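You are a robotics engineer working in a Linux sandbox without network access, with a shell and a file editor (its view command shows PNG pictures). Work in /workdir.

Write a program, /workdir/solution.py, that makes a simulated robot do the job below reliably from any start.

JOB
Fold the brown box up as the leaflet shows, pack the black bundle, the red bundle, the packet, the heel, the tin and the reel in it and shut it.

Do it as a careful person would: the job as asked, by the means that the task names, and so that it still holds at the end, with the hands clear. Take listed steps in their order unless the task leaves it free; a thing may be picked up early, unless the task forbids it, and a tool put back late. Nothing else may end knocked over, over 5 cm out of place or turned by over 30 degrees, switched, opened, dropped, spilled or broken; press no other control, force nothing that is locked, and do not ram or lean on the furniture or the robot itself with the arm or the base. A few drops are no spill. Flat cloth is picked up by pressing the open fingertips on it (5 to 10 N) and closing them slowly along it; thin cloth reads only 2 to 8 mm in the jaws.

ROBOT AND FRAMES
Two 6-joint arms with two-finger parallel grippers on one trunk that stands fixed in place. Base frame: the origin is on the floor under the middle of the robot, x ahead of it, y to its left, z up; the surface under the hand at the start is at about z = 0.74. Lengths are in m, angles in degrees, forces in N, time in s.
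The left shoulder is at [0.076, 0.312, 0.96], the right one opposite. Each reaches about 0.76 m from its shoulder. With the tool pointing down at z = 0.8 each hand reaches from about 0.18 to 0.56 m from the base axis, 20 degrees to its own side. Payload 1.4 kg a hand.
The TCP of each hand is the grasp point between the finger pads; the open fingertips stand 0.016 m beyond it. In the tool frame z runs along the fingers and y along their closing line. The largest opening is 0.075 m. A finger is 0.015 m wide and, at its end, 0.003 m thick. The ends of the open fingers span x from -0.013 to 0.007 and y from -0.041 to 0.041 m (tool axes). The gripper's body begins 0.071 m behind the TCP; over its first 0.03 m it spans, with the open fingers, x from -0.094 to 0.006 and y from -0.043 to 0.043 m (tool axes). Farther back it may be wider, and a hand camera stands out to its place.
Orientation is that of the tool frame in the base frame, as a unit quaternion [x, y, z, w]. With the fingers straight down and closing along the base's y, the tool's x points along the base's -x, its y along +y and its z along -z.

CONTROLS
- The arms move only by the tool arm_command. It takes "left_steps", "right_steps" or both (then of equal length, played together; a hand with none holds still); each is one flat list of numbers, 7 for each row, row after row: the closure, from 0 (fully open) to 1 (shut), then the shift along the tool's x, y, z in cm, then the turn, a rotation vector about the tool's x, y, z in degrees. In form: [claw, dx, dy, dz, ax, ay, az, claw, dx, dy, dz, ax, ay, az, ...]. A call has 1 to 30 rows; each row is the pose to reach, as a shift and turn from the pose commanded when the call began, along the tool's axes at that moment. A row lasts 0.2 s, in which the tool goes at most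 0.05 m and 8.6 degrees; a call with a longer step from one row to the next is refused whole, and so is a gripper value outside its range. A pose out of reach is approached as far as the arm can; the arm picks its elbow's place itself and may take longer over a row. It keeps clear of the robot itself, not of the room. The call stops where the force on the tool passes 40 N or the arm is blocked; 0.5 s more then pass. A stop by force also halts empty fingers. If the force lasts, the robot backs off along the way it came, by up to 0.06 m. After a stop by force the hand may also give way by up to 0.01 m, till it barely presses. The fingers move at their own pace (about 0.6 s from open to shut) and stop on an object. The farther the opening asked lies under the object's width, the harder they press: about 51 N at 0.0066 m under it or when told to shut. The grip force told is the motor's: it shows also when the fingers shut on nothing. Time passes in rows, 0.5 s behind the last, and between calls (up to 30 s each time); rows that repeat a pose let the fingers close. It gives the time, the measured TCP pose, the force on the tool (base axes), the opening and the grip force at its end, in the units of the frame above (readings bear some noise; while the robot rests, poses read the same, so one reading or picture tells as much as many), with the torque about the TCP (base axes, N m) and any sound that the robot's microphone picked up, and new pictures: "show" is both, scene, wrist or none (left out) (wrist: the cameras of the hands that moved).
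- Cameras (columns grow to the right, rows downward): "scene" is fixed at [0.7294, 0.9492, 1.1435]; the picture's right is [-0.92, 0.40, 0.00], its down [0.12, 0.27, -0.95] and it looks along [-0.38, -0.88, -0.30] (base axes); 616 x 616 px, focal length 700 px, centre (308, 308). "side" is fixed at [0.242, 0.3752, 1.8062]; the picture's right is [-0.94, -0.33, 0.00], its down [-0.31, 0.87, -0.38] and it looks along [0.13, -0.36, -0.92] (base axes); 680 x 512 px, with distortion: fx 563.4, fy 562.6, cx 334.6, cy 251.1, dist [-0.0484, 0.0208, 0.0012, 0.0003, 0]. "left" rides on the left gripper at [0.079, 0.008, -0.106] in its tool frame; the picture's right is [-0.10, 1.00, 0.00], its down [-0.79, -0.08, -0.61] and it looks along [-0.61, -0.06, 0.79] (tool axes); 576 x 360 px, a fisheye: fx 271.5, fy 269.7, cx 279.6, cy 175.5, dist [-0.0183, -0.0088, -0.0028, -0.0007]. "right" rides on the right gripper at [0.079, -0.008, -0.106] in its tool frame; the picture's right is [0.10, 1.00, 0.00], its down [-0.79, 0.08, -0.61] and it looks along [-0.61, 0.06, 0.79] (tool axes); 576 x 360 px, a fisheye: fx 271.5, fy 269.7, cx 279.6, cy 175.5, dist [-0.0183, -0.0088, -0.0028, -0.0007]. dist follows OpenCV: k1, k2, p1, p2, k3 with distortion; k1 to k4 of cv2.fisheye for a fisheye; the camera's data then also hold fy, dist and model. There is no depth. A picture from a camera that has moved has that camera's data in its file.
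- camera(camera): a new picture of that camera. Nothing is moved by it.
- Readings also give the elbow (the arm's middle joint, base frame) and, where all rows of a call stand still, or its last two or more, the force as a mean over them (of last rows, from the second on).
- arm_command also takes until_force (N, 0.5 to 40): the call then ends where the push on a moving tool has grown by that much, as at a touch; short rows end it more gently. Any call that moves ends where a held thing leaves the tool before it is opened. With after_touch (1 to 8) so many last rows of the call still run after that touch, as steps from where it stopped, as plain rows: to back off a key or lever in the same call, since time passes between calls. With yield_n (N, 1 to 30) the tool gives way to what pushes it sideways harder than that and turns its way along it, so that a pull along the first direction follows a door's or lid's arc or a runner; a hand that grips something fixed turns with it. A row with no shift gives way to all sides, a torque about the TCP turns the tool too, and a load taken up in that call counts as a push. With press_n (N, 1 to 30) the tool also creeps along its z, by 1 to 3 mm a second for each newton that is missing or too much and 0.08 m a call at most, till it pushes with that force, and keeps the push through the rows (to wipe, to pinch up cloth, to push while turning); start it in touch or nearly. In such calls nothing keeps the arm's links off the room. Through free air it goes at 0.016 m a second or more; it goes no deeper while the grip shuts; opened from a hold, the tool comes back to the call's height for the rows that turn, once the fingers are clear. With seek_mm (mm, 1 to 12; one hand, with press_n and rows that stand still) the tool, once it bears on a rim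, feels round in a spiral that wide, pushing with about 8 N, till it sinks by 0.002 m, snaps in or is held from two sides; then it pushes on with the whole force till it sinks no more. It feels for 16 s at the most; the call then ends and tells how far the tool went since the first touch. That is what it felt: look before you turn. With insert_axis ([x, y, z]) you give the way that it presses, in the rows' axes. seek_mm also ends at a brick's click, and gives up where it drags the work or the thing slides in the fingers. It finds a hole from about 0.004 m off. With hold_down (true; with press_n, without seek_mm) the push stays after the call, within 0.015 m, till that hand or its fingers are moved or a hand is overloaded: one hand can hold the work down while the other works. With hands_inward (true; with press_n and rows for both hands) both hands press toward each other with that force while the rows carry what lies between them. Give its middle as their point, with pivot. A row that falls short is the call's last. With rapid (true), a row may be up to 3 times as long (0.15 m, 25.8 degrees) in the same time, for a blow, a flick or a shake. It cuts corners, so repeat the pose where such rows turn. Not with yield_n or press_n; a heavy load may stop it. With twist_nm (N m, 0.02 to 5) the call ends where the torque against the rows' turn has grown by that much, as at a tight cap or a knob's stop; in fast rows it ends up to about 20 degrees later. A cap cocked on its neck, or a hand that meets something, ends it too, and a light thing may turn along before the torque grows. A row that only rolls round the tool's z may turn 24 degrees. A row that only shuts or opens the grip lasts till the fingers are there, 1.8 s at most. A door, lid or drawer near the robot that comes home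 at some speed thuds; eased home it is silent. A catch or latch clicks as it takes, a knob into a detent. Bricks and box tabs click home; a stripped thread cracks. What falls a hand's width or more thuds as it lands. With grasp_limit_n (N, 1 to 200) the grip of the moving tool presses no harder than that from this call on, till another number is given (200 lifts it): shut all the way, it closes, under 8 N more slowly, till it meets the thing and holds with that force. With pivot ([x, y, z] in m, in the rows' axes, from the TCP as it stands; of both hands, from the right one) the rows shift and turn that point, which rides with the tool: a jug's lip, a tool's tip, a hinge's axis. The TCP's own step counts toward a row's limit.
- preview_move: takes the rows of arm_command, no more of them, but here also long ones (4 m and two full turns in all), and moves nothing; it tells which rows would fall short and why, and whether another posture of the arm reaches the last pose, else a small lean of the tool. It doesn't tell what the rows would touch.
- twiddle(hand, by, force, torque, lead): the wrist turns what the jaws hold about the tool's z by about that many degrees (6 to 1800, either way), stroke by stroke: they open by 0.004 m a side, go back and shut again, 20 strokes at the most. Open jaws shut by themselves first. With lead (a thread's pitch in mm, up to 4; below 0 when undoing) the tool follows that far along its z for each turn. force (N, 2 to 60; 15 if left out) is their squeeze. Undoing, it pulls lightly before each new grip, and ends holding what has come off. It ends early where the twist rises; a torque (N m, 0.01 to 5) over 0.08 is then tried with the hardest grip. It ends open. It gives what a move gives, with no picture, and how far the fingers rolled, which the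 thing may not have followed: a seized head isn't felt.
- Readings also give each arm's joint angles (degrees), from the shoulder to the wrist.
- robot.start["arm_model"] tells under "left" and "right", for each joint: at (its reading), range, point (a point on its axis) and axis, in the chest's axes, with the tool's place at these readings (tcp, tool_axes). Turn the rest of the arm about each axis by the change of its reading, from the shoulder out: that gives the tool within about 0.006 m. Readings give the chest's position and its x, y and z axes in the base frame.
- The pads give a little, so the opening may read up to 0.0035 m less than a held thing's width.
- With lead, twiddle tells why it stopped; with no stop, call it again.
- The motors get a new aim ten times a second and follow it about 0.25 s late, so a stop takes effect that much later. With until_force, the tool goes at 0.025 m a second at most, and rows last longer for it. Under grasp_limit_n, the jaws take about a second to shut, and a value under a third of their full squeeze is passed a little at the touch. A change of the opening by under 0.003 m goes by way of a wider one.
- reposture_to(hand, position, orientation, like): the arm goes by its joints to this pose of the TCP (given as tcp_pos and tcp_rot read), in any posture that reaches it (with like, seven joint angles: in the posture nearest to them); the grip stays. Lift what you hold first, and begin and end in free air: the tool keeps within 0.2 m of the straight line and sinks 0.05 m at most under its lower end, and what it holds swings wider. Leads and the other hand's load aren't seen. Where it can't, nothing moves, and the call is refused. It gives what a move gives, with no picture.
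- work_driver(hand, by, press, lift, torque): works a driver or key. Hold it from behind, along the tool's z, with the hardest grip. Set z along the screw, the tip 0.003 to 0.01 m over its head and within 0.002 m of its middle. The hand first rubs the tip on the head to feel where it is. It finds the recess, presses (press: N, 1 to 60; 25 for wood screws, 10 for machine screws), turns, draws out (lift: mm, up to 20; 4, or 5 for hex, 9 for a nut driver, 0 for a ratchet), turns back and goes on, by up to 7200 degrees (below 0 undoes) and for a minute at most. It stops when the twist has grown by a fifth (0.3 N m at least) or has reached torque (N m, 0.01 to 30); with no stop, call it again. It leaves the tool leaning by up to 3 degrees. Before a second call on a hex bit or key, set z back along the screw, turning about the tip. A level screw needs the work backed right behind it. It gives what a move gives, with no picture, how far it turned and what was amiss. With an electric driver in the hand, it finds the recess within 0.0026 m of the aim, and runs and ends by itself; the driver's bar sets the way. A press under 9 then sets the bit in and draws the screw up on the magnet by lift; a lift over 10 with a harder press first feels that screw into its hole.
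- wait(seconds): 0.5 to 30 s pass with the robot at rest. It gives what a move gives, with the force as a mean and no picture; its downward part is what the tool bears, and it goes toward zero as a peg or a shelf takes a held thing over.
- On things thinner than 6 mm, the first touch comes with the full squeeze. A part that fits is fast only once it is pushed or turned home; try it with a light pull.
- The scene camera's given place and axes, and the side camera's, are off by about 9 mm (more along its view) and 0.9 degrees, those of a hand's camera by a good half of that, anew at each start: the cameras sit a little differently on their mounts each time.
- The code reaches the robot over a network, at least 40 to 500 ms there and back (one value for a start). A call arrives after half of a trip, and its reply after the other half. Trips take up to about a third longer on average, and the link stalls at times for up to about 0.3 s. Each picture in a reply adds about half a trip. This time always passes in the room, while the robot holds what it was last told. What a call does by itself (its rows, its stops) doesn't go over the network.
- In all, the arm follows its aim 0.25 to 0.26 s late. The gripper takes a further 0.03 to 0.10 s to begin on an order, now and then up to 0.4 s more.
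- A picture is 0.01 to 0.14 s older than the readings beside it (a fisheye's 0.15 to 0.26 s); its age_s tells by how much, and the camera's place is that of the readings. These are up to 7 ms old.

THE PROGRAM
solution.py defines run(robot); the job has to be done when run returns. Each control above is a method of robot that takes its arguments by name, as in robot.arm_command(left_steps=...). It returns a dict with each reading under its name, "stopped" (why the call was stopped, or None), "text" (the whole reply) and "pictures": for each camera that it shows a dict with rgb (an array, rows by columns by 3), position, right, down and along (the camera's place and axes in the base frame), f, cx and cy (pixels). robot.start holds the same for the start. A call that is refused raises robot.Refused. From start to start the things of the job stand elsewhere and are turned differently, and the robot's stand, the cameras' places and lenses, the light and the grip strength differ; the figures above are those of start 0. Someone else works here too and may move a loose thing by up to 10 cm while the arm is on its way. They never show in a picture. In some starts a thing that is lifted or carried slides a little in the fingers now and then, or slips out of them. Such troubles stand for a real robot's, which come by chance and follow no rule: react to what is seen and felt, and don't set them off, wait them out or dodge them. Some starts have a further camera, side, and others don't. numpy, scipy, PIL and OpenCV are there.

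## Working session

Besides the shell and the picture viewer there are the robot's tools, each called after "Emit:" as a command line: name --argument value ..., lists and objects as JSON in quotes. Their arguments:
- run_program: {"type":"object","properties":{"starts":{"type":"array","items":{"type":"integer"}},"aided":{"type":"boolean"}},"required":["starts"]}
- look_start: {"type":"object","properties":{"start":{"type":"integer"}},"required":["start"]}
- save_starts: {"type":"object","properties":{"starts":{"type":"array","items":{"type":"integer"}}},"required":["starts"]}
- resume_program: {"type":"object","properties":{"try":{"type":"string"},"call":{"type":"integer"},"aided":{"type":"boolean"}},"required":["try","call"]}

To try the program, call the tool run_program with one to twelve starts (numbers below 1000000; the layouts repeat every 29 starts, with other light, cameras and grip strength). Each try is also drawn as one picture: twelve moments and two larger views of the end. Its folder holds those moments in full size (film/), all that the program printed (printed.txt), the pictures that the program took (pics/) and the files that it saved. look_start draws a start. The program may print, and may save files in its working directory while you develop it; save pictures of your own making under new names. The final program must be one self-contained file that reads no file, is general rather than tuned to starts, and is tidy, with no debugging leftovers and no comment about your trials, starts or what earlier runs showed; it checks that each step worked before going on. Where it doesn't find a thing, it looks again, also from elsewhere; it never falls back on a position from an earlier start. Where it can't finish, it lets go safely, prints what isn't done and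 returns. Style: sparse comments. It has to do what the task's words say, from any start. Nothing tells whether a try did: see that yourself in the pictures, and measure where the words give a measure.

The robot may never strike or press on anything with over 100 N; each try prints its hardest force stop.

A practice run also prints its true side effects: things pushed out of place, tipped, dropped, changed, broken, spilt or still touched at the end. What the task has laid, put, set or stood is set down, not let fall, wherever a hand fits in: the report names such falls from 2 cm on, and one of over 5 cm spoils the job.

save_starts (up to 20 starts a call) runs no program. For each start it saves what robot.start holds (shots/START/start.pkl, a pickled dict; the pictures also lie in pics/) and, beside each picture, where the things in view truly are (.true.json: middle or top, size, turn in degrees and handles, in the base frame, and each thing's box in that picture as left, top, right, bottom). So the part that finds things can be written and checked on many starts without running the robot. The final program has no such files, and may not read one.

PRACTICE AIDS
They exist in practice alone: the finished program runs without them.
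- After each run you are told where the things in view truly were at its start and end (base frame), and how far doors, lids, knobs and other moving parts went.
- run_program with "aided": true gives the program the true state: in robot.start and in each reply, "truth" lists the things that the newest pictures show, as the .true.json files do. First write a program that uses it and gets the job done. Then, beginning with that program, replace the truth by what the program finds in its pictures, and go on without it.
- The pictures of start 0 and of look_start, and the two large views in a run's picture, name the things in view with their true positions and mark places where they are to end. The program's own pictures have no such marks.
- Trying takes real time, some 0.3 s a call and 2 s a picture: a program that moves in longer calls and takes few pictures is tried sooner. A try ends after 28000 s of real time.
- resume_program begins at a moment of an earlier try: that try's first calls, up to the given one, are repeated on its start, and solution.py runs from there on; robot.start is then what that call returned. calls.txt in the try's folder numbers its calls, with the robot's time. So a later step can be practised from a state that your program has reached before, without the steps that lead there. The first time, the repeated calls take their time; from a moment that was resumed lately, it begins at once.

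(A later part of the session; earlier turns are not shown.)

Emit:
run_program --starts '[11,2,23,0,7,14,4,21]' --aided true

```text
start 11: the program ran to its end; ended at 1366 s after 732 calls; force stops 0; side effects: none; picture: runs/087_start11/film.png
truly, at the start (base frame, m): brown box middle [0.445, -0.01, 0.741], turned -90.0 degrees; black bundle middle [0.456, 0.185, 0.75], turned -95.0 degrees; brown box inside top [0.446, -0.01, 0.743], turned -90.0 degrees; red bundle middle [0.347, -0.236, 0.75], turned -147.0 degrees; packet middle [0.728, 0.161, 0.751], turned -18.0 degrees; heel middle [0.566, -0.228, 0.751], turned -13.0 degrees; tin middle [0.74, -0.229, 0.75], turned 52.0 degrees; reel middle [0.549, 0.257, 0.755], turned -16.0 degrees; yellow duster middle [0.423, -0.627, 0.74]; brown box right front ear middle [0.339, -0.14, 0.741], turned to -0.0 degrees (shut 90.0, open 0.0); brown box left front ear middle [0.34, 0.122, 0.741], turned to -0.0 degrees (shut 90.0, open 0.0)
truly, at the end (base frame, m): brown box middle [0.416, -0.009, 0.741], turned -64.0 degrees; black bundle middle [0.409, 0.019, 0.753], turned -62.0 degrees; brown box inside top [0.418, -0.008, 0.743], turned -64.0 degrees; red bundle middle [0.429, -0.02, 0.753], turned -65.0 degrees; packet middle [0.36, 0.039, 0.754], turned 27.0 degrees; heel middle [0.415, -0.087, 0.754], turned 24.0 degrees; tin middle [0.474, -0.051, 0.753], turned 142.0 degrees; reel middle [0.415, 0.068, 0.758], turned -56.0 degrees; brown box left lid wing middle [0.374, 0.084, 0.778], turned to 90.7 degrees (shut 90.0, open 0.0); brown box right front ear middle [0.382, -0.112, 0.767], turned to 89.6 degrees (shut 90.0, open 0.0); brown box left side middle [0.37, 0.088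, 0.766], turned to 89.0 degrees (shut 90.0, open 0.0); brown box wall top middle [0.348, -0.042, 0.791], turned to 79.6 degrees (shut 90.0, open 0.0); brown box left back ear middle [0.45, 0.096, 0.766], turned to 89.4 degrees (shut 90.0, open 0.0); brown box right lid wing middle [0.463, -0.099, 0.778], turned to 91.2 degrees (shut 90.0, open 0.0); brown box lid flap middle [0.355, -0.038, 0.783], turned to 90.3 degrees (shut 90.0, open 0.0); brown box right side middle [0.463, -0.105, 0.766], turned to 88.7 degrees (shut 90.0, open 0.0)
truly, parts that move: brown box right front ear turns from 90 (shut) to 0 (open) degrees: -0 at the start, -12.6 to 150.4 on the way, 89.6 at the end; brown box left front ear turns from 90 (shut) to 0 (open) degrees: -0 at the start, -69.8 to 154.7 on the way, 89.6 at the end; brown box right side turns from 90 (shut) to 0 (open) degrees: 0 at the start, 0 to 140.6 on the way, 88.7 at the end; brown box left side turns from 90 (shut) to 0 (open) degrees: 0 at the start, 0 to 158.1 on the way, 89 at the end; brown box wall top turns from 90 (shut) to 0 (open) degrees: -0 at the start, -0 to 98.4 on the way, 79.6 at the end; brown box inner wall turns from 90 (shut) to 0 (open) degrees: -0 at the start, -0 to 110.6 on the way, 99.4 at the end; brown box front wall turns from 90 (shut) to 0 (open) degrees: -0 at the start, -0.1 to 90.6 on the way, 89.5 at the end; brown box right back ear turns from 90 (shut) to 0 (open) degrees: 0 at the start, -12.6 to 168.9 on the way, 89.7 at the end
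END ok back=nan lid=nan flap=90
calls 732 pics 233 real 1497 cpu 133 start 04:13:59

start 2: the program ran to its end; ended at 1584 s after 755 calls; force stops 2, the hardest at 40 N; side effects: none; picture: runs/087_start2/film.png
truly, at the start (base frame, m): brown box middle [0.409, 0.034, 0.741], turned -59.0 degrees; black bundle middle [0.325, 0.266, 0.75], turned -65.0 degrees; brown box inside top [0.41, 0.035, 0.743], turned -59.0 degrees; red bundle middle [0.308, -0.223, 0.75], turned -178.0 degrees; packet middle [0.697, 0.256, 0.751], turned -81.0 degrees; heel middle [0.626, -0.196, 0.751], turned 1.0 degrees; tin middle [0.503, -0.239, 0.75], turned -160.0 degrees; reel middle [0.445, 0.285, 0.755], turned 174.0 degrees; brown box left back ear middle [0.431, 0.2, 0.741], turned to 0.0 degrees (shut 90.0, open 0.0); brown box left side middle [0.342, 0.147, 0.741], turned to 0.0 degrees (shut 90.0, open 0.0); brown box left lid wing middle [0.524, 0.243, 0.741], turned to 0.0 degrees (shut 90.0, open 0.0); brown box left front ear middle [0.252, 0.094, 0.741], turned to -0.0 degrees (shut 90.0, open 0.0); brown box back wall middle [0.498, 0.087, 0.741], turned to -0.0 degrees (shut 90.0, open 0.0); yellow duster middle [0.373, -0.576, 0.74]; brown box lid middle [0.583, 0.137, 0.741], turned to 0.0 degrees (shut 90.0, open 0.0); brown box front wall middle [0.32, -0.018, 0.741], turned to -0.0 degrees (shut 90.0, open 0.0)
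truly, at the end (base frame, m): brown box middle [0.406, 0.007, 0.741], turned -62.0 degrees; black bundle middle [0.397, 0.026, 0.753], turned -59.0 degrees; brown box inside top [0.407, 0.008, 0.743], turned -62.0 degrees; red bundle middle [0.418, -0.014, 0.753], turned 118.0 degrees; packet middle [0.355, 0.059, 0.754], turned 28.0 degrees; heel middle [0.413, -0.07, 0.754], turned 27.0 degrees; tin middle [0.469, -0.035, 0.753], turned -64.0 degrees; reel middle [0.406, 0.081, 0.758], turned 80.0 degrees; brown box left lid wing middle [0.362, 0.1, 0.769], turned to 90.4 degrees (shut 90.0, open 0.0); brown box left side middle [0.356, 0.102, 0.766], turned to 89.6 degrees (shut 90.0, open 0.0); brown box right front ear middle [0.375, -0.096, 0.766], turned to 89.6 degrees (shut 90.0, open 0.0); brown box left back ear middle [0.436, 0.113, 0.766], turned to 89.5 degrees (shut 90.0, open 0.0); brown box wall top middle [0.338, -0.028, 0.791], turned to 79.5 degrees (shut 90.0, open 0.0); brown box right side middle [0.455, -0.087, 0.766], turned to 89.6 degrees (shut 90.0, open 0.0); brown box right lid wing middle [0.457, -0.08, 0.769], turned to 90.6 degrees (shut 90.0, open 0.0); brown box left front ear middle [0.302, 0.04, 0.766], turned to 89.6 degrees (shut 90.0, open 0.0)
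truly, parts that move: brown box left back ear turns from 90 (shut) to 0 (open) degrees: 0 at the start, -28.3 to 165.1 on the way, 89.5 at the end; brown box left side turns from 90 (shut) to 0 (open) degrees: 0 at the start, 0 to 146.8 on the way, 89.6 at the end; brown box left lid wing turns from 90 (shut) to 0 (open) degrees: 0 at the start, 0 to 158.2 on the way, 90.4 at the end; brown box left front ear turns from 90 (shut) to 0 (open) degrees: -0 at the start, -28.3 to 149.9 on the way, 89.6 at the end; brown box back wall turns from 90 (shut) to 0 (open) degrees: -0 at the start, -0.9 to 90.7 on the way, 87.5 at the end; brown box lid turns from 90 (shut) to 0 (open) degrees: 0 at the start, -0.1 to 94.3 on the way, 94.3 at the end; brown box front wall turns from 90 (shut) to 0 (open) degrees: -0 at the start, -0 to 90.7 on the way, 89.5 at the end; brown box right front ear turns from 90 (shut) to 0 (open) degrees: -0 at the start, -20.6 to 145.2 on the way, 89.6 at the end
OOPS Failed('the lid does not stay shut') ['stages:2155', 'close:1987', 'ensure:1911']
calls 755 pics 235 real 1636 cpu 134 start 04:13:31

start 23: the program ran to its end; ended at 1398 s after 681 calls; force stops 1, the hardest at 40 N; side effects: none; picture: runs/087_start23/film.png
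truly, at the start (base frame, m): brown box middle [0.429, -0.105, 0.741], turned -91.0 degrees; black bundle middle [0.298, 0.128, 0.75], turned 73.0 degrees; brown box inside top [0.431, -0.105, 0.743], turned -91.0 degrees; red bundle middle [0.415, -0.344, 0.75], turned -152.0 degrees; packet middle [0.61, 0.076, 0.751], turned -44.0 degrees; heel middle [0.277, -0.389, 0.751], turned -169.0 degrees; tin middle [0.661, -0.352, 0.75], turned 41.0 degrees; reel middle [0.472, 0.095, 0.755], turned 97.0 degrees; brown box right front ear middle [0.322, -0.233, 0.741], turned to -0.0 degrees (shut 90.0, open 0.0); brown box right side middle [0.427, -0.236, 0.741], turned to 0.0 degrees (shut 90.0, open 0.0); brown box right back ear middle [0.53, -0.238, 0.741], turned to 0.0 degrees (shut 90.0, open 0.0); brown box front wall middle [0.326, -0.103, 0.741], turned to -0.0 degrees (shut 90.0, open 0.0); brown box wall top middle [0.298, -0.102, 0.741], turned to -0.0 degrees (shut 90.0, open 0.0); brown box inner wall middle [0.27, -0.101, 0.741], turned to -0.0 degrees (shut 90.0, open 0.0); brown box back wall middle [0.533, -0.107, 0.741], turned to -0.0 degrees (shut 90.0, open 0.0); brown box right lid wing middle [0.632, -0.23, 0.741], turned to 0.0 degrees (shut 90.0, open 0.0)
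truly, at the end (base frame, m): brown box middle [0.43, -0.061, 0.741], turned -51.0 degrees; black bundle middle [0.421, -0.037, 0.753], turned 131.0 degrees; brown box inside top [0.431, -0.06, 0.743], turned -51.0 degrees; red bundle middle [0.437, -0.074, 0.753], turned -42.0 degrees; packet middle [0.369, -0.02, 0.754], turned 38.0 degrees; heel middle [0.443, -0.131, 0.754], turned 40.0 degrees; tin middle [0.487, -0.092, 0.753], turned 147.0 degrees; reel middle [0.405, 0.018, 0.758], turned 85.0 degrees; brown box wall top middle [0.37, -0.108, 0.791], turned to 81.8 degrees (shut 90.0, open 0.0); brown box right front ear middle [0.419, -0.168, 0.766], turned to 89.6 degrees (shut 90.0, open 0.0); brown box lid flap middle [0.377, -0.103, 0.772], turned to 87.7 degrees (shut 90.0, open 0.0); brown box front wall middle [0.368, -0.11, 0.766], turned to 89.5 degrees (shut 90.0, open 0.0); brown box inner wall middle [0.373, -0.106, 0.767], turned to 97.3 degrees (shut 90.0, open 0.0); brown box right lid wing middle [0.496, -0.138, 0.773], turned to 90.6 degrees (shut 90.0, open 0.0); brown box lid middle [0.436, -0.056, 0.792], turned to 91.8 degrees (shut 90.0, open 0.0); brown box right side middle [0.496, -0.144, 0.766], turned to 89.7 degrees (shut 90.0, open 0.0)
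truly, parts that move: brown box right front ear turns from 90 (shut) to 0 (open) degrees: -0 at the start, -11.5 to 145.7 on the way, 89.6 at the end; brown box right side turns from 90 (shut) to 0 (open) degrees: 0 at the start, 0 to 140.1 on the way, 89.7 at the end; brown box right back ear turns from 90 (shut) to 0 (open) degrees: 0 at the start, -11.5 to 166.4 on the way, 96.7 at the end; brown box front wall turns from 90 (shut) to 0 (open) degrees: -0 at the start, -0.3 to 90.6 on the way, 89.5 at the end; brown box wall top turns from 90 (shut) to 0 (open) degrees: -0 at the start, -0 to 97.7 on the way, 81.8 at the end; brown box inner wall turns from 90 (shut) to 0 (open) degrees: -0 at the start, -0 to 110.3 on the way, 97.3 at the end; brown box back wall turns from 90 (shut) to 0 (open) degrees: -0 at the start, -1 to 90.7 on the way, 87.2 at the end; brown box right lid wing turns from 90 (shut) to 0 (open) degrees: 0 at the start, 0 to 159.4 on the way, 90.6 at the end
OOPS RuntimeError('too many') ['close:1987', 'ensure:1904', 'shut:1884', 'stand:1928', 'ensure:1906', '_rec2:2145']
calls 681 pics 235 real 1513 cpu 127 start 04:13:33

start 0: the program ran to its end; ended at 1363 s after 680 calls; force stops 0; side effects: none; picture: runs/087_start0/film.png
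truly, at the start (base frame, m): brown box middle [0.304, 0.002, 0.741], turned -93.0 degrees; black bundle middle [0.366, 0.256, 0.75], turned 17.0 degrees; brown box inside top [0.306, 0.002, 0.743], turned -93.0 degrees; red bundle middle [0.257, -0.262, 0.75], turned -96.0 degrees; packet middle [0.507, 0.242, 0.751], turned 58.0 degrees; heel middle [0.569, -0.205, 0.751], turned -49.0 degrees; tin middle [0.361, -0.246, 0.75], turned -85.0 degrees; reel middle [0.651, 0.275, 0.755], turned 37.0 degrees; brown box right side middle [0.298, -0.129, 0.741], turned to 0.0 degrees (shut 90.0, open 0.0); brown box right front ear middle [0.193, -0.124, 0.741], turned to -0.0 degrees (shut 90.0, open 0.0); brown box right back ear middle [0.401, -0.134, 0.741], turned to 0.0 degrees (shut 90.0, open 0.0); brown box front wall middle [0.201, 0.007, 0.741], turned to -0.0 degrees (shut 90.0, open 0.0); brown box back wall middle [0.408, -0.003, 0.741], turned to -0.0 degrees (shut 90.0, open 0.0); brown box wall top middle [0.173, 0.008, 0.741], turned to -0.0 degrees (shut 90.0, open 0.0); brown box right lid wing middle [0.504, -0.129, 0.741], turned to 0.0 degrees (shut 90.0, open 0.0); brown box inner wall middle [0.145, 0.009, 0.741], turned to -0.0 degrees (shut 90.0, open 0.0)
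truly, at the end (base frame, m): brown box middle [0.4, 0.008, 0.741], turned -59.0 degrees; black bundle middle [0.392, 0.036, 0.753], turned 117.0 degrees; brown box inside top [0.402, 0.009, 0.743], turned -59.0 degrees; red bundle middle [0.412, -0.006, 0.753], turned -60.0 degrees; packet middle [0.341, 0.058, 0.754], turned 33.0 degrees; heel middle [0.411, -0.066, 0.754], turned 31.0 degrees; tin middle [0.468, -0.03, 0.753], turned 19.0 degrees; reel middle [0.398, 0.081, 0.758], turned 0.0 degrees; brown box right front ear middle [0.374, -0.097, 0.766], turned to 89.6 degrees (shut 90.0, open 0.0); brown box left lid wing middle [0.352, 0.098, 0.768], turned to 90.5 degrees (shut 90.0, open 0.0); brown box left side middle [0.346, 0.1, 0.766], turned to 89.7 degrees (shut 90.0, open 0.0); brown box left back ear middle [0.425, 0.115, 0.766], turned to 89.6 degrees (shut 90.0, open 0.0); brown box wall top middle [0.335, -0.031, 0.791], turned to 80.6 degrees (shut 90.0, open 0.0); brown box right side middle [0.454, -0.084, 0.766], turned to 89.7 degrees (shut 90.0, open 0.0); brown box right lid wing middle [0.456, -0.077, 0.768], turned to 91.0 degrees (shut 90.0, open 0.0); brown box front wall middle [0.332, -0.032, 0.766], turned to 89.5 degrees (shut 90.0, open 0.0)
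truly, parts that move: brown box right side turns from 90 (shut) to 0 (open) degrees: 0 at the start, 0 to 140.3 on the way, 89.7 at the end; brown box right front ear turns from 90 (shut) to 0 (open) degrees: -0 at the start, -12 to 147 on the way, 89.6 at the end; brown box right back ear turns from 90 (shut) to 0 (open) degrees: 0 at the start, -12 to 167.1 on the way, 94.8 at the end; brown box front wall turns from 90 (shut) to 0 (open) degrees: -0 at the start, -0 to 90.6 on the way, 89.5 at the end; brown box back wall turns from 90 (shut) to 0 (open) degrees: -0 at the start, -0.7 to 90.7 on the way, 87.6 at the end; brown box wall top turns from 90 (shut) to 0 (open) degrees: -0 at the start, -0 to 98.2 on the way, 80.6 at the end; brown box right lid wing turns from 90 (shut) to 0 (open) degrees: 0 at the start, 0 to 159.5 on the way, 91 at the end; brown box inner wall turns from 90 (shut) to 0 (open) degrees: -0 at the start, -0 to 110.3 on the way, 98.5 at the end
OOPS Failed('the lid does not stay shut') ['stages:2155', 'close:1987', 'ensure:1911']
calls 680 pics 224 real 1521 cpu 131 start 04:13:32

start 7: the program ran to its end; ended at 1465 s after 813 calls; force stops 2, the hardest at 40 N; side effects: none; picture: runs/087_start7/film.png
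truly, at the start (base frame, m): brown box middle [0.41, -0.048, 0.741], turned -116.0 degrees; black bundle middle [0.661, 0.072, 0.75], turned -74.0 degrees; brown box inside top [0.412, -0.049, 0.743], turned -116.0 degrees; red bundle middle [0.295, -0.308, 0.75], turned -157.0 degrees; packet middle [0.394, 0.188, 0.751], turned -21.0 degrees; heel middle [0.389, -0.306, 0.751], turned -108.0 degrees; tin middle [0.665, -0.325, 0.75], turned 37.0 degrees; reel middle [0.206, 0.162, 0.755], turned -60.0 degrees; brown box inner wall middle [0.267, 0.02, 0.741], turned to -0.0 degrees (shut 90.0, open 0.0); brown box right side middle [0.353, -0.167, 0.741], turned to 0.0 degrees (shut 90.0, open 0.0); brown box wall top middle [0.291, 0.008, 0.741], turned to -0.0 degrees (shut 90.0, open 0.0); brown box front wall middle [0.316, -0.004, 0.741], turned to -0.0 degrees (shut 90.0, open 0.0); brown box right back ear middle [0.447, -0.211, 0.741], turned to 0.0 degrees (shut 90.0, open 0.0); brown box right front ear middle [0.259, -0.121, 0.741], turned to -0.0 degrees (shut 90.0, open 0.0); brown box left front ear middle [0.372, 0.115, 0.741], turned to -0.0 degrees (shut 90.0, open 0.0); brown box left side middle [0.467, 0.07, 0.741], turned to 0.0 degrees (shut 90.0, open 0.0)
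truly, at the end (base frame, m): brown box middle [0.439, -0.052, 0.741], turned -51.0 degrees; black bundle middle [0.425, -0.024, 0.753], turned -52.0 degrees; brown box inside top [0.44, -0.051, 0.743], turned -51.0 degrees; red bundle middle [0.439, -0.061, 0.753], turned -50.0 degrees; heel middle [0.448, -0.127, 0.754], turned 30.0 degrees; tin middle [0.492, -0.082, 0.753], turned 142.0 degrees; reel middle [0.426, 0.022, 0.758], turned -35.0 degrees; brown box wall top middle [0.38, -0.1, 0.791], turned to 83.3 degrees (shut 90.0, open 0.0); brown box right front ear middle [0.428, -0.16, 0.766], turned to 89.6 degrees (shut 90.0, open 0.0); brown box front wall middle [0.377, -0.102, 0.766], turned to 89.4 degrees (shut 90.0, open 0.0); brown box inner wall middle [0.383, -0.097, 0.767], turned to 95.8 degrees (shut 90.0, open 0.0); brown box lid flap middle [0.386, -0.094, 0.767], turned to 86.0 degrees (shut 90.0, open 0.0); brown box lid middle [0.445, -0.047, 0.789], turned to 93.7 degrees (shut 90.0, open 0.0); brown box right lid wing middle [0.506, -0.129, 0.77], turned to 90.1 degrees (shut 90.0, open 0.0); brown box right side middle [0.506, -0.135, 0.766], turned to 89.7 degrees (shut 90.0, open 0.0); brown box left front ear middle [0.331, -0.039, 0.766], turned to 89.6 degrees (shut 90.0, open 0.0)
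truly, parts that move: brown box inner wall turns from 90 (shut) to 0 (open) degrees: -0 at the start, -0 to 110.2 on the way, 95.8 at the end; brown box right side turns from 90 (shut) to 0 (open) degrees: 0 at the start, 0 to 141.8 on the way, 89.7 at the end; brown box wall top turns from 90 (shut) to 0 (open) degrees: -0 at the start, -0 to 98.6 on the way, 83.3 at the end; brown box front wall turns from 90 (shut) to 0 (open) degrees: -0 at the start, -0 to 90.7 on the way, 89.4 at the end; brown box right back ear turns from 90 (shut) to 0 (open) degrees: 0 at the start, -15 to 167.8 on the way, 90.7 at the end; brown box right front ear turns from 90 (shut) to 0 (open) degrees: -0 at the start, -15 to 147.6 on the way, 89.6 at the end; brown box left front ear turns from 90 (shut) to 0 (open) degrees: -0 at the start, -60.4 to 150.5 on the way, 89.6 at the end; brown box left side turns from 90 (shut) to 0 (open) degrees: 0 at the start, -0.1 to 155.2 on the way, 88.9 at the end
OOPS RuntimeError('too many') ['close:1987', 'ensure:1904', 'shut:1884', 'stand:1928', 'ensure:1906', '_rec2:2145']
calls 813 pics 261 real 1606 cpu 146 start 04:14:00

start 14: the program ran to its end; ended at 1707 s after 762 calls; force stops 0; side effects: none; picture: runs/087_start14/film.png
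truly, at the start (base frame, m): brown box middle [0.372, -0.05, 0.741], turned -87.0 degrees; black bundle middle [0.31, 0.175, 0.75], turned 49.0 degrees; brown box inside top [0.373, -0.049, 0.743], turned -87.0 degrees; red bundle middle [0.593, -0.351, 0.75], turned 178.0 degrees; packet middle [0.531, 0.132, 0.751], turned 16.0 degrees; heel middle [0.513, -0.257, 0.751], turned 14.0 degrees; tin middle [0.375, -0.325, 0.75], turned 39.0 degrees; reel middle [0.673, 0.118, 0.755], turned 134.0 degrees; yellow duster middle [0.323, -0.677, 0.74]; brown box right front ear middle [0.275, -0.187, 0.741], turned to -0.0 degrees (shut 90.0, open 0.0); brown box right side middle [0.38, -0.18, 0.741], turned to 0.0 degrees (shut 90.0, open 0.0); brown box left front ear middle [0.259, 0.075, 0.741], turned to -0.0 degrees (shut 90.0, open 0.0); brown box left side middle [0.364, 0.081, 0.741], turned to 0.0 degrees (shut 90.0, open 0.0); grey heel lift middle [0.592, 0.63, 0.744], turned -94.0 degrees
truly, at the end (base frame, m): brown box middle [0.473, -0.155, 0.741], turned -66.0 degrees; black bundle middle [0.455, -0.119, 0.753], turned 120.0 degrees; brown box inside top [0.475, -0.154, 0.743], turned -66.0 degrees; red bundle middle [0.474, -0.154, 0.753], turned -65.0 degrees; packet middle [0.415, -0.094, 0.754], turned 26.0 degrees; heel middle [0.455, -0.207, 0.754], turned -152.0 degrees; tin middle [0.533, -0.177, 0.753], turned 156.0 degrees; reel middle [0.475, -0.067, 0.758], turned 96.0 degrees; brown box wall top middle [0.404, -0.186, 0.791], turned to 78.8 degrees (shut 90.0, open 0.0); brown box lid flap middle [0.411, -0.183, 0.771], turned to 87.4 degrees (shut 90.0, open 0.0); brown box front wall middle [0.401, -0.188, 0.766], turned to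 89.5 degrees (shut 90.0, open 0.0); brown box inner wall middle [0.407, -0.185, 0.768], turned to 100.2 degrees (shut 90.0, open 0.0); brown box right front ear middle [0.436, -0.257, 0.766], turned to 89.6 degrees (shut 90.0, open 0.0); brown box lid middle [0.479, -0.152, 0.791], turned to 92.2 degrees (shut 90.0, open 0.0); brown box left front ear middle [0.372, -0.116, 0.766], turned to 89.6 degrees (shut 90.0, open 0.0); brown box right lid wing middle [0.519, -0.246, 0.772], turned to 90.4 degrees (shut 90.0, open 0.0)
truly, parts that move: brown box right front ear turns from 90 (shut) to 0 (open) degrees: -0 at the start, -12.9 to 146.1 on the way, 89.6 at the end; brown box right side turns from 90 (shut) to 0 (open) degrees: 0 at the start, 0 to 140.7 on the way, 89.7 at the end; brown box left front ear turns from 90 (shut) to 0 (open) degrees: -0 at the start, -37.5 to 150.3 on the way, 89.6 at the end; brown box left side turns from 90 (shut) to 0 (open) degrees: 0 at the start, 0 to 148.9 on the way, 89.6 at the end; brown box front wall turns from 90 (shut) to 0 (open) degrees: -0 at the start, -0 to 90.6 on the way, 89.5 at the end; brown box wall top turns from 90 (shut) to 0 (open) degrees: -0 at the start, -0 to 98.6 on the way, 78.8 at the end; brown box right back ear turns from 90 (shut) to 0 (open) degrees: 0 at the start, -12.8 to 165.3 on the way, 89 at the end; brown box inner wall turns from 90 (shut) to 0 (open) degrees: -0 at the start, -0 to 110.8 on the way, 100.2 at the end
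OOPS RuntimeError('too many') ['close:1987', 'ensure:1904', 'shut:1884', 'stand:1928', 'ensure:1906', '_rec2:2145']
calls 762 pics 253 real 1745 cpu 140 start 04:13:30

start 4: the program ran to its end; ended at 399 s after 234 calls; force stops 0; side effects: none; picture: runs/087_start4/film.png
truly, at the start (base frame, m): brown box middle [0.391, 0.046, 0.741], turned -108.0 degrees; black bundle middle [0.586, 0.332, 0.75], turned 157.0 degrees; brown box inside top [0.393, 0.045, 0.743], turned -108.0 degrees; red bundle middle [0.274, -0.235, 0.75], turned 85.0 degrees; packet middle [0.477, 0.256, 0.751], turned -82.0 degrees; heel middle [0.649, -0.241, 0.751], turned -158.0 degrees; tin middle [0.277, -0.151, 0.75], turned 81.0 degrees; reel middle [0.566, 0.236, 0.755], turned -17.0 degrees; brown box right side middle [0.35, -0.079, 0.741], turned to 0.0 degrees (shut 90.0, open 0.0); brown box right front ear middle [0.251, -0.046, 0.741], turned to -0.0 degrees (shut 90.0, open 0.0); brown box right back ear middle [0.449, -0.111, 0.741], turned to 0.0 degrees (shut 90.0, open 0.0); brown box front wall middle [0.292, 0.078, 0.741], turned to -0.0 degrees (shut 90.0, open 0.0); brown box wall top middle [0.266, 0.087, 0.741], turned to -0.0 degrees (shut 90.0, open 0.0); brown box back wall middle [0.49, 0.014, 0.741], turned to -0.0 degrees (shut 90.0, open 0.0); brown box inner wall middle [0.24, 0.095, 0.741], turned to -0.0 degrees (shut 90.0, open 0.0); brown box right lid wing middle [0.549, -0.133, 0.741], turned to 0.0 degrees (shut 90.0, open 0.0)
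truly, at the end (base frame, m): brown box middle [0.391, 0.046, 0.741], turned -108.0 degrees; black bundle middle [0.586, 0.332, 0.75], turned 157.0 degrees; brown box inside top [0.393, 0.045, 0.743], turned -108.0 degrees; red bundle middle [0.274, -0.235, 0.75], turned 85.0 degrees; packet middle [0.477, 0.256, 0.751], turned -82.0 degrees; heel middle [0.649, -0.241, 0.751], turned -158.0 degrees; tin middle [0.277, -0.151, 0.75], turned 81.0 degrees; reel middle [0.566, 0.236, 0.755], turned -17.0 degrees; brown box left front ear middle [0.332, 0.203, 0.741], turned to -0.0 degrees (shut 90.0, open 0.0); brown box left side middle [0.432, 0.171, 0.741], turned to 0.0 degrees (shut 90.0, open 0.0); brown box right side middle [0.35, -0.079, 0.741], turned to 0.0 degrees (shut 90.0, open 0.0); brown box front wall middle [0.292, 0.078, 0.741], turned to -0.0 degrees (shut 90.0, open 0.0); brown box wall top middle [0.266, 0.087, 0.741], turned to -0.0 degrees (shut 90.0, open 0.0); brown box inner wall middle [0.24, 0.095, 0.741], turned to -0.0 degrees (shut 90.0, open 0.0); brown box right back ear middle [0.449, -0.111, 0.741], turned to 0.0 degrees (shut 90.0, open 0.0); brown box right front ear middle [0.251, -0.046, 0.741], turned to -0.0 degrees (shut 90.0, open 0.0)
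truly, parts that move: brown box right side turns from 90 (shut) to 0 (open) degrees: 0 at the start, 0 to 0 on the way, 0 at the end; brown box right front ear turns from 90 (shut) to 0 (open) degrees: -0 at the start, -0 to -0 on the way, -0 at the end; brown box right back ear turns from 90 (shut) to 0 (open) degrees: 0 at the start, 0 to 0 on the way, 0 at the end; brown box front wall turns from 90 (shut) to 0 (open) degrees: -0 at the start, -0 to -0 on the way, -0 at the end; brown box wall top turns from 90 (shut) to 0 (open) degrees: -0 at the start, -0 to -0 on the way, -0 at the end; brown box back wall turns from 90 (shut) to 0 (open) degrees: -0 at the start, -0 to -0 on the way, -0 at the end; brown box inner wall turns from 90 (shut) to 0 (open) degrees: -0 at the start, -0 to -0 on the way, -0 at the end; brown box right lid wing turns from 90 (shut) to 0 (open) degrees: 0 at the start, 0 to 0 on the way, 0 at the end
OOPS Failed('the flat blank was not found') ['stages:2152', 'prepare:1771', 'calibrate:1019']
calls 234 pics 128 real 462 cpu 67 start 04:13:59

start 21: the program ran to its end; ended at 854 s after 412 calls; force stops 1, the hardest at 40 N; side effects: none; picture: runs/087_start21/film.png
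truly, at the start (base frame, m): brown box middle [0.394, -0.002, 0.741], turned -96.0 degrees; black bundle middle [0.225, 0.202, 0.75], turned 173.0 degrees; brown box inside top [0.396, -0.003, 0.743], turned -96.0 degrees; red bundle middle [0.304, -0.284, 0.75], turned -173.0 degrees; packet middle [0.641, 0.213, 0.751], turned -156.0 degrees; heel middle [0.625, -0.238, 0.751], turned -136.0 degrees; tin middle [0.526, -0.244, 0.75], turned 45.0 degrees; reel middle [0.408, 0.204, 0.755], turned 3.0 degrees; brown box right front ear middle [0.276, -0.121, 0.741], turned to -0.0 degrees (shut 90.0, open 0.0); brown box right side middle [0.38, -0.133, 0.741], turned to 0.0 degrees (shut 90.0, open 0.0); brown box front wall middle [0.291, 0.009, 0.741], turned to -0.0 degrees (shut 90.0, open 0.0); brown box wall top middle [0.263, 0.012, 0.741], turned to -0.0 degrees (shut 90.0, open 0.0); brown box right back ear middle [0.483, -0.144, 0.741], turned to 0.0 degrees (shut 90.0, open 0.0); brown box inner wall middle [0.236, 0.015, 0.741], turned to -0.0 degrees (shut 90.0, open 0.0); brown box back wall middle [0.497, -0.013, 0.741], turned to -0.0 degrees (shut 90.0, open 0.0); grey heel lift middle [0.592, 0.68, 0.744], turned -94.0 degrees
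truly, at the end (base frame, m): brown box middle [0.375, -0.015, 0.742], turned -86.0 degrees; black bundle middle [0.301, 0.245, 0.75], turned -157.0 degrees; brown box inside top [0.376, -0.014, 0.743], turned -86.0 degrees; red bundle middle [0.304, -0.284, 0.75], turned -173.0 degrees; packet middle [0.641, 0.213, 0.751], turned -156.0 degrees; heel middle [0.625, -0.238, 0.751], turned -136.0 degrees; tin middle [0.526, -0.244, 0.75], turned 45.0 degrees; reel middle [0.493, 0.2, 0.755], turned -47.0 degrees; brown box right side middle [0.382, -0.124, 0.766], turned to 81.7 degrees (shut 90.0, open 0.0); brown box right front ear middle [0.299, -0.101, 0.77], turned to 79.9 degrees (shut 90.0, open 0.0); brown box left side middle [0.368, 0.092, 0.766], turned to 88.5 degrees (shut 90.0, open 0.0); brown box right back ear middle [0.453, -0.093, 0.77], turned to 94.3 degrees (shut 90.0, open 0.0); brown box left front ear middle [0.289, 0.058, 0.767], turned to 80.5 degrees (shut 90.0, open 0.0); brown box left back ear middle [0.443, 0.07, 0.767], turned to 95.2 degrees (shut 90.0, open 0.0); brown box inner wall middle [0.249, -0.023, 0.783], turned to 41.9 degrees (shut 90.0, open 0.0); brown box wall top middle [0.246, -0.023, 0.756], turned to 44.9 degrees (shut 90.0, open 0.0)
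truly, parts that move: brown box right front ear turns from 90 (shut) to 0 (open) degrees: -0 at the start, -19.4 to 149.7 on the way, 79.9 at the end; brown box right side turns from 90 (shut) to 0 (open) degrees: 0 at the start, 0 to 143 on the way, 81.7 at the end; brown box front wall turns from 90 (shut) to 0 (open) degrees: -0 at the start, -0.3 to 90.7 on the way, 14 at the end; brown box wall top turns from 90 (shut) to 0 (open) degrees: -0 at the start, -0 to 98.5 on the way, 44.9 at the end; brown box right back ear turns from 90 (shut) to 0 (open) degrees: 0 at the start, -19.3 to 167.2 on the way, 94.3 at the end; brown box inner wall turns from 90 (shut) to 0 (open) degrees: -0 at the start, -0 to 93.4 on the way, 41.9 at the end; brown box back wall turns from 90 (shut) to 0 (open) degrees: -0 at the start, -1 to 11.7 on the way, -0 at the end; brown box left front ear turns from 90 (shut) to 0 (open) degrees: -0 at the start, -34.7 to 145.6 on the way, 80.5 at the end
OOPS Failed('the front wall is not locked') ['stages:2153', 'fold:1961', 'ensure:1911']
calls 412 pics 112 real 887 cpu 85 start 04:13:58
```

```bash
cd /workdir; sed -n '/saved p/,$p' runs/087_start11/log.txt | cut -c1-170 | awk 'NR<8 || NR%2==0 || /look|#/' | head -64
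```

```text
== saved p at call 600 t None
#603 look take_front lr n135 s0.95 box err [-3, -5, 0] 0 Lfear=90(-4) Rfear=90(-6)
#606 look take_front lr n119 s0.96 box err [-1, -3, 0] -0 Lfear=90(-4) Rfear=90(-8)
#606 take_front right g74.7/8.7 (391,-18) y23 t0 Rbear=94 back=26
#613 look ensure lr n149 s0.98 box err [-1, 0, 0] -0 top=79(+4) Rfear=90(-7)
     fol l 0.7 [180  77  80] r 0.0 [-84 -42  33] back=nan lid=22 flap=66 [402. -14.]
     fol l 0.5 [158  73  96] r 0.1 [-85 -42  35] back=nan lid=25 flap=66 [403. -15.]
     fol l 0.5 [135  67 107] r 0.1 [-84 -42  35] back=nan lid=28 flap=66 [403. -15.]
     fol l 0.6 [ 98  58 112] r 0.2 [-86 -39  32] back=nan lid=33 flap=66 [403. -15.]
     fol l 1.0 [ 70  51 104] r 0.1 [-80 -39  38] back=80 lid=37 flap=nan [403. -15.]
     fol l 1.5 [56 45 90] r 0.1 [-83 -41  36] back=90 lid=39 flap=nan [403. -15.]
     fol l 2.3 [53 43 86] r 0.5 [-86 -39  34] back=91 lid=46 flap=nan [403. -15.]
     fol l 3.2 [48 44 82] r 0.2 [-85 -40  32] back=91 lid=52 flap=nan [401. -15.]
     fol l 3.7 [44 43 76] r 0.3 [-84 -40  34] back=nan lid=60 flap=66 [401. -15.]
     fol l 3.5 [41 45 74] r 0.0 [-104  -36   45] back=nan lid=63 flap=66 [400. -15.]
#634 lower_lid  g0.0/0.0 (400,-15) y28 t0 flap=66 lid=62
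#636 look tuck_flap lr n66 s0.94 box err [2, 0, 0] -0 top=79(+4) lid=62(-1)
#638 look tuck_flap lr n67 s0.96 box err [2, -1, 0] 0 top=79(+4) Lbear=97(-9)
     fol l 2.2 [40 46 73] r 0.0 [-79 -42 100] back=91 lid=66 flap=66 [400. -15.]
     fol l 1.2 [43 49 71] r 0.8 [-75 -43  92] back=88 lid=72 flap=66 [400. -15.]
     fol l 1.1 [46 47 72] r 1.3 [-65 -42  88] back=nan lid=75 flap=74 [406. -13.]
     fol l 1.2 [46 47 72] r 1.8 [-63 -41  91] back=85 lid=74 flap=74 [406. -13.]
     fol l 1.6 [45 47 69] r 2.0 [-63 -40  80] back=nan lid=78 flap=80 [408. -12.]
     fol l 2.6 [48 46 67] r 1.4 [-59 -41  76] back=nan lid=78 flap=80 [412. -11.]
     fol l 4.7 [51 45 67] r 0.2 [-54 -42  75] back=nan lid=79 flap=80 [416.  -9.]
#655 look tuck_flap lr n58 s0.91 box err [0, 0, 0] 1 top=80(+4) flap=55(+6) Lbear=91(-5)
#655 !! tuck_flap the flap stayed outside (415,-10) y26 t0 lid=83 Lwing=91 Lbear=91 flap=55 top=80 Lside=89 back=90 front=90
#655 !! shut the flap stayed outside (415,-10) y26 t0 lid=83 Lwing=91 Lbear=91 flap=55 top=80 Lside=89 back=90 front=90
#665 look ensure lr n155 s0.97 box err [1, -1, 0] 0 top=80(+4) lid=49(-2) flap=54(+3) Rfear=90(-7)
#668 look take_front lr n134 s0.94 box err [-2, -3, 0] 0 top=80(+4) Lfear=90(-6) Rfear=90(-7) Rwing=91(-4)
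#671 look take_front lr n103 s0.91 box err [-1, -4, 0] -0 Lfear=90(-6) Rfear=90(-7)
#671 take_front right g75.0/8.9 (412,-9) y27 t0 Rbear=90 Rwing=91
#678 look ensure lr n167 s0.98 box err [-1, -1, 0] -0 top=80(+4) Rfear=90(-7)
     fol l 0.3 [97 56 98] r 0.0 [-83 -38  36] back=58 lid=50 flap=nan [405. -13.]
     fol l 0.2 [88 52 94] r 0.0 [-83 -39  35] back=62 lid=52 flap=nan [405. -13.]
     fol l 1.3 [72 43 90] r 0.1 [-85 -39  34] back=71 lid=57 flap=nan [405. -13.]
     fol l 1.2 [44 44 76] r 0.2 [-84 -41  35] back=nan lid=64 flap=54 [405. -13.]
     fol l 0.3 [44 45 76] r 0.4 [-87 -38  33] back=nan lid=65 flap=54 [405. -13.]
     fol l 0.2 [47 44 78] r 0.4 [-83 -40  36] back=nan lid=65 flap=54 [405. -13.]
     fol l 1.0 [47 44 79] r 0.5 [-85 -39  35] back=nan lid=66 flap=54 [405. -13.]
     fol l 1.2 [43 45 73] r 0.4 [-85 -38  35] back=nan lid=71 flap=54 [405. -13.]
     fol l 1.1 [46 46 77] r 0.0 [-106  -37  107] back=84 lid=68 flap=54 [405. -13.]
#699 lower_lid  g0.1/0.0 (405,-13) y27 t0 lid=68 flap=54
#701 look tuck_flap lr n70 s0.96 box err [2, -1, 0] 0 top=80(+4) lid=68(-3) Lside=89(-5)
#703 look tuck_flap lr n70 s0.96 box err [3, -2, 0] 0 top=80(+4) Lside=89(-6)
     fol l 1.0 [42 45 77] r 0.0 [-83 -43 117] back=84 lid=70 flap=54 [405. -13.]
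     fol l 0.9 [45 46 75] r 0.0 [-77 -42 103] back=84 lid=70 flap=56 [405. -13.]
     fol l 0.8 [45 47 75] r 1.3 [-70 -42  91] back=85 lid=71 flap=80 [406. -13.]
     fol l 1.5 [47 45 75] r 1.9 [-64 -41  92] back=85 lid=71 flap=85 [410. -12.]
     fol l 2.2 [46 46 72] r 2.2 [-63 -41  86] back=nan lid=72 flap=91 [410. -12.]
     fol l 2.2 [43 46 66] r 2.8 [-65 -41  73] back=nan lid=80 flap=92 [410. -12.]
     fol l 3.0 [44 47 65] r 2.0 [-59 -42  66] back=nan lid=82 flap=92 [416.  -9.]
     fol l 3.1 [43 48 61] r 1.7 [-61 -41  51] back=nan lid=87 flap=91 [416.  -9.]
#721 look tuck_flap lr n58 s0.91 box err [3, 0, 0] 0 top=80(+4) flap=90(-28) Lbear=89(-5)
#721 !! tuck_flap the flap stayed outside (416,-9) y26 t0 lid=88 Lwing=91 Lbear=89 top=80 Lside=89 flap=90 back=87 front=90
#721 !! shut the flap stayed outside (416,-9) y26 t0 lid=88 Lwing=91 Lbear=89 top=80 Lside=89 flap=90 back=87 front=90
#731 look ensure lr n127 s0.97 box err [3, 2, 0] 0 top=80(+5) flap=90(-18) Lbear=89(-4) Rfear=90(-6) Rwing=91(-11)
calls 732 pics 233 real 1497 cpu 133 start 04:13:59
```

```bash
cd /workdir && for s in 2 23 0 7 14; do echo == $s; sed -n '/saved p/,$p' runs/087_start$s/log.txt | grep -v ' fol ' | cut -c1-150 | head -13; done
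```

```text
== 2
== saved p at call 613 t None
#616 look take_front lr n142 s0.97 box err [-2, -2, 0] 1 top=80(+7) Rfear=90(-7)
#619 look take_front lr n122 s0.96 box err [-1, -1, 0] 0 top=80(+6) Rfear=90(-8)
#619 take_front right g74.7/9.2 (382,-5) y24 t0 Rbear=94 back=28
#626 look ensure lr n161 s0.97 box err [-1, 0, 0] 0 top=80(+7) Lfear=90(-5) Rfear=90(-7)
#647 lower_lid  g0.0/0.0 (398,2) y29 t0 lid=64 flap=65
#649 look tuck_flap lr n65 s0.94 box err [3, 0, 0] 0 top=80(+8) lid=64(-1)
#651 look tuck_flap lr n65 s0.94 box err [3, 0, 0] 0 top=80(+8)
#668 look tuck_flap lr n57 s0.88 box err [4, 1, 0] 0 top=80(+8) flap=92(-34)
#668 !! tuck_flap the flap stayed outside (402,4) y29 t0 lid=85 Lbear=89 top=80 flap=92 Lwing=90 back=87 Lside=89 front=90
#668 !! shut the flap stayed outside (402,4) y29 t0 lid=85 Lbear=89 top=80 flap=92 Lwing=90 back=87 Lside=89 front=90
  RECOVER 668 the flap stayed outside ['ensure', 'shut', 'tuck_flap']
#678 look ensure lr n170 s0.97 box err [2, 2, 0] 1 top=80(+8) flap=92(-29) Rfear=90(-6)
== 23
== saved p at call 587 t None
#590 look take_front lr n133 s0.94 box err [-4, -2, 0] -1 top=81(+6) inner=98(+5) Rfear=90(-6)
#593 look take_front lr n110 s0.92 box err [-1, -1, 0] 0 top=82(+5) Rfear=90(-7)
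#593 take_front right g74.8/8.8 (379,-20) y22 t0 Rbear=97 back=26
#600 look ensure lr n157 s0.98 box err [-1, 0, 0] 0 top=81(+6) inner=98(+4) Rfear=90(-6)
#621 lower_lid  g0.0/0.1 (395,-14) y28 t0 flap=66 lid=64
#623 look tuck_flap lr n64 s0.94 box err [2, 2, 0] 0 top=81(+7) lid=64(-2)
#625 look tuck_flap lr n64 s0.94 box err [3, 2, 0] 0 top=81(+8)
#642 look tuck_flap lr n67 s0.94 box err [4, 4, 0] 0 top=81(+8) back=87(+6) lid=90(-5) flap=89(-23)
#642 !! tuck_flap the flap stayed outside (402,-11) y28 t0 Lbear=89 lid=90 top=81 Lwing=91 back=87 Lside=90 flap=89 front=90
#642 !! shut the flap stayed outside (402,-11) y28 t0 Lbear=89 lid=90 top=81 Lwing=91 back=87 Lside=90 flap=89 front=90
  RECOVER 642 the flap stayed outside ['ensure', 'shut', 'tuck_flap']
#652 look ensure lr n151 s0.98 box err [4, 2, 0] 0 top=81(+8) flap=89(-29) Rfear=90(-5)
== 0
== saved p at call 533 t None
#536 look take_front lr n134 s0.93 box err [-3, -1, 0] -1 top=80(+6) Lfear=90(-4) Rfear=90(-5) Rbear=95(-5)
#539 look take_front lr n113 s0.93 box err [-2, -1, 0] -0 top=81(+6) Lfear=90(-4) Rfear=90(-6) Rbear=95(-5)
#539 take_front right g74.9/8.8 (385,5) y25 t0 Rbear=95 back=26
#546 look ensure lr n157 s0.98 box err [-1, 2, 0] -1 top=80(+7) Rfear=90(-5)
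#567 lower_lid  g0.1/0.1 (396,5) y30 t0 flap=65 lid=60
#569 look tuck_flap lr n84 s0.92 box err [1, 0, 0] -0 top=80(+6) lid=60(-1)
#571 look tuck_flap lr n85 s0.93 box err [2, -1, 0] -0 top=80(+6)
#589 look tuck_flap lr n78 s0.92 box err [3, 1, 0] -1 top=81(+6) flap=90(-18) Lbear=90(+7)
#589 !! tuck_flap the flap stayed outside (400,8) y31 t0 lid=90 Lbear=90 top=81 Lwing=91 back=88 Lside=89 flap=90 front=90
#589 !! shut the flap stayed outside (400,8) y31 t0 lid=90 Lbear=90 top=81 Lwing=91 back=88 Lside=89 flap=90 front=90
  RECOVER 589 the flap stayed outside ['ensure', 'shut', 'tuck_flap']
#599 look ensure lr n133 s1.00 box err [2, 0, 0] -0 top=81(+6) flap=89(-33) Lbear=90(+7) Rfear=90(-5)
== 7
== saved p at call 655 t None
   STOP 656 ['right']  row 14 (row 14: the arm would meet the robot's body; short by 0.003 m and 0.0 d [287. -22.  57.]
#676 lower_lid  g0.0/0.0 (391,-9) y25 t0 flap=65 lid=62
#678 look tuck_flap lr n68 s0.96 box err [2, 1, 0] -1 lid=62(-1) Lbear=92(+7)
#680 look tuck_flap lr n68 s0.96 box err [2, 1, 0] -1 Lbear=92(+7)
#698 look tuck_flap lr n58 s0.95 box err [0, 2, 0] -1 flap=43(+2) Lbear=92(+7)
#698 !! tuck_flap the flap stayed outside (406,-3) y24 t0 lid=85 Lwing=92 Lbear=92 flap=43 top=85 Lside=89 back=91 front=89
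#698 !! shut the flap stayed outside (406,-3) y24 t0 lid=85 Lwing=92 Lbear=92 flap=43 top=85 Lside=89 back=91 front=89
  RECOVER 698 the flap stayed outside ['ensure', 'shut', 'tuck_flap']
   RESYNC 707 right
#709 look ensure lr n163 s0.96 box err [-1, -1, 0] -1 flap=51(+2) Lbear=90(+11) Rfear=90(-7) Rwing=90(-6)
#730 lower_lid  g0.0/0.0 (404,-3) y25 t0 lid=69 flap=51
#732 look tuck_flap lr n66 s0.96 box err [3, 0, 0] -1 lid=69(-2) Lside=89(-4) Lbear=90(+10)
== 14
== saved p at call 567 t None
   STOP 568 ['right']  row 14 (row 14: the arm would meet the robot's body; short by 0.005 m and 0.0 d [297. -29.  59.]
#588 lower_lid  g0.0/0.1 (402,-7) y29 t0 flap=65 lid=63
#590 look tuck_flap lr n65 s0.96 box err [2, 0, 0] -0 lid=63(-1) Lfear=90(-6) Lbear=97(+12)
#592 look tuck_flap lr n68 s0.96 box err [2, -1, 0] -0 Lfear=90(-7) Lbear=97(+12)
#609 look tuck_flap lr n58 s0.94 box err [-2, 0, 0] -0 flap=48(+10) Lbear=91(+17)
#609 !! tuck_flap the flap stayed outside (418,1) y27 t0 lid=84 Lwing=88 Lbear=91 flap=48 Lside=89 top=80 back=90 front=90
#609 !! shut the flap stayed outside (418,1) y27 t0 lid=84 Lwing=88 Lbear=91 flap=48 Lside=89 top=80 back=90 front=90
  RECOVER 609 the flap stayed outside ['ensure', 'shut', 'tuck_flap']
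   RESYNC 618 right
#620 look ensure lr n162 s0.97 box err [0, -2, 0] -0 flap=51(+4) Lbear=90(+19) Rfear=90(-7) Rwing=91(-5)
#623 look take_front lr n136 s0.91 box err [-4, -2, 0] -1 Lfear=90(-5) Rfear=90(-5) Rwing=91(-6)
#626 look take_front lr n105 s0.89 box err [-2, -3, 0] -1 inner=101(-5) Lfear=90(-5) Rfear=90(-6)
```

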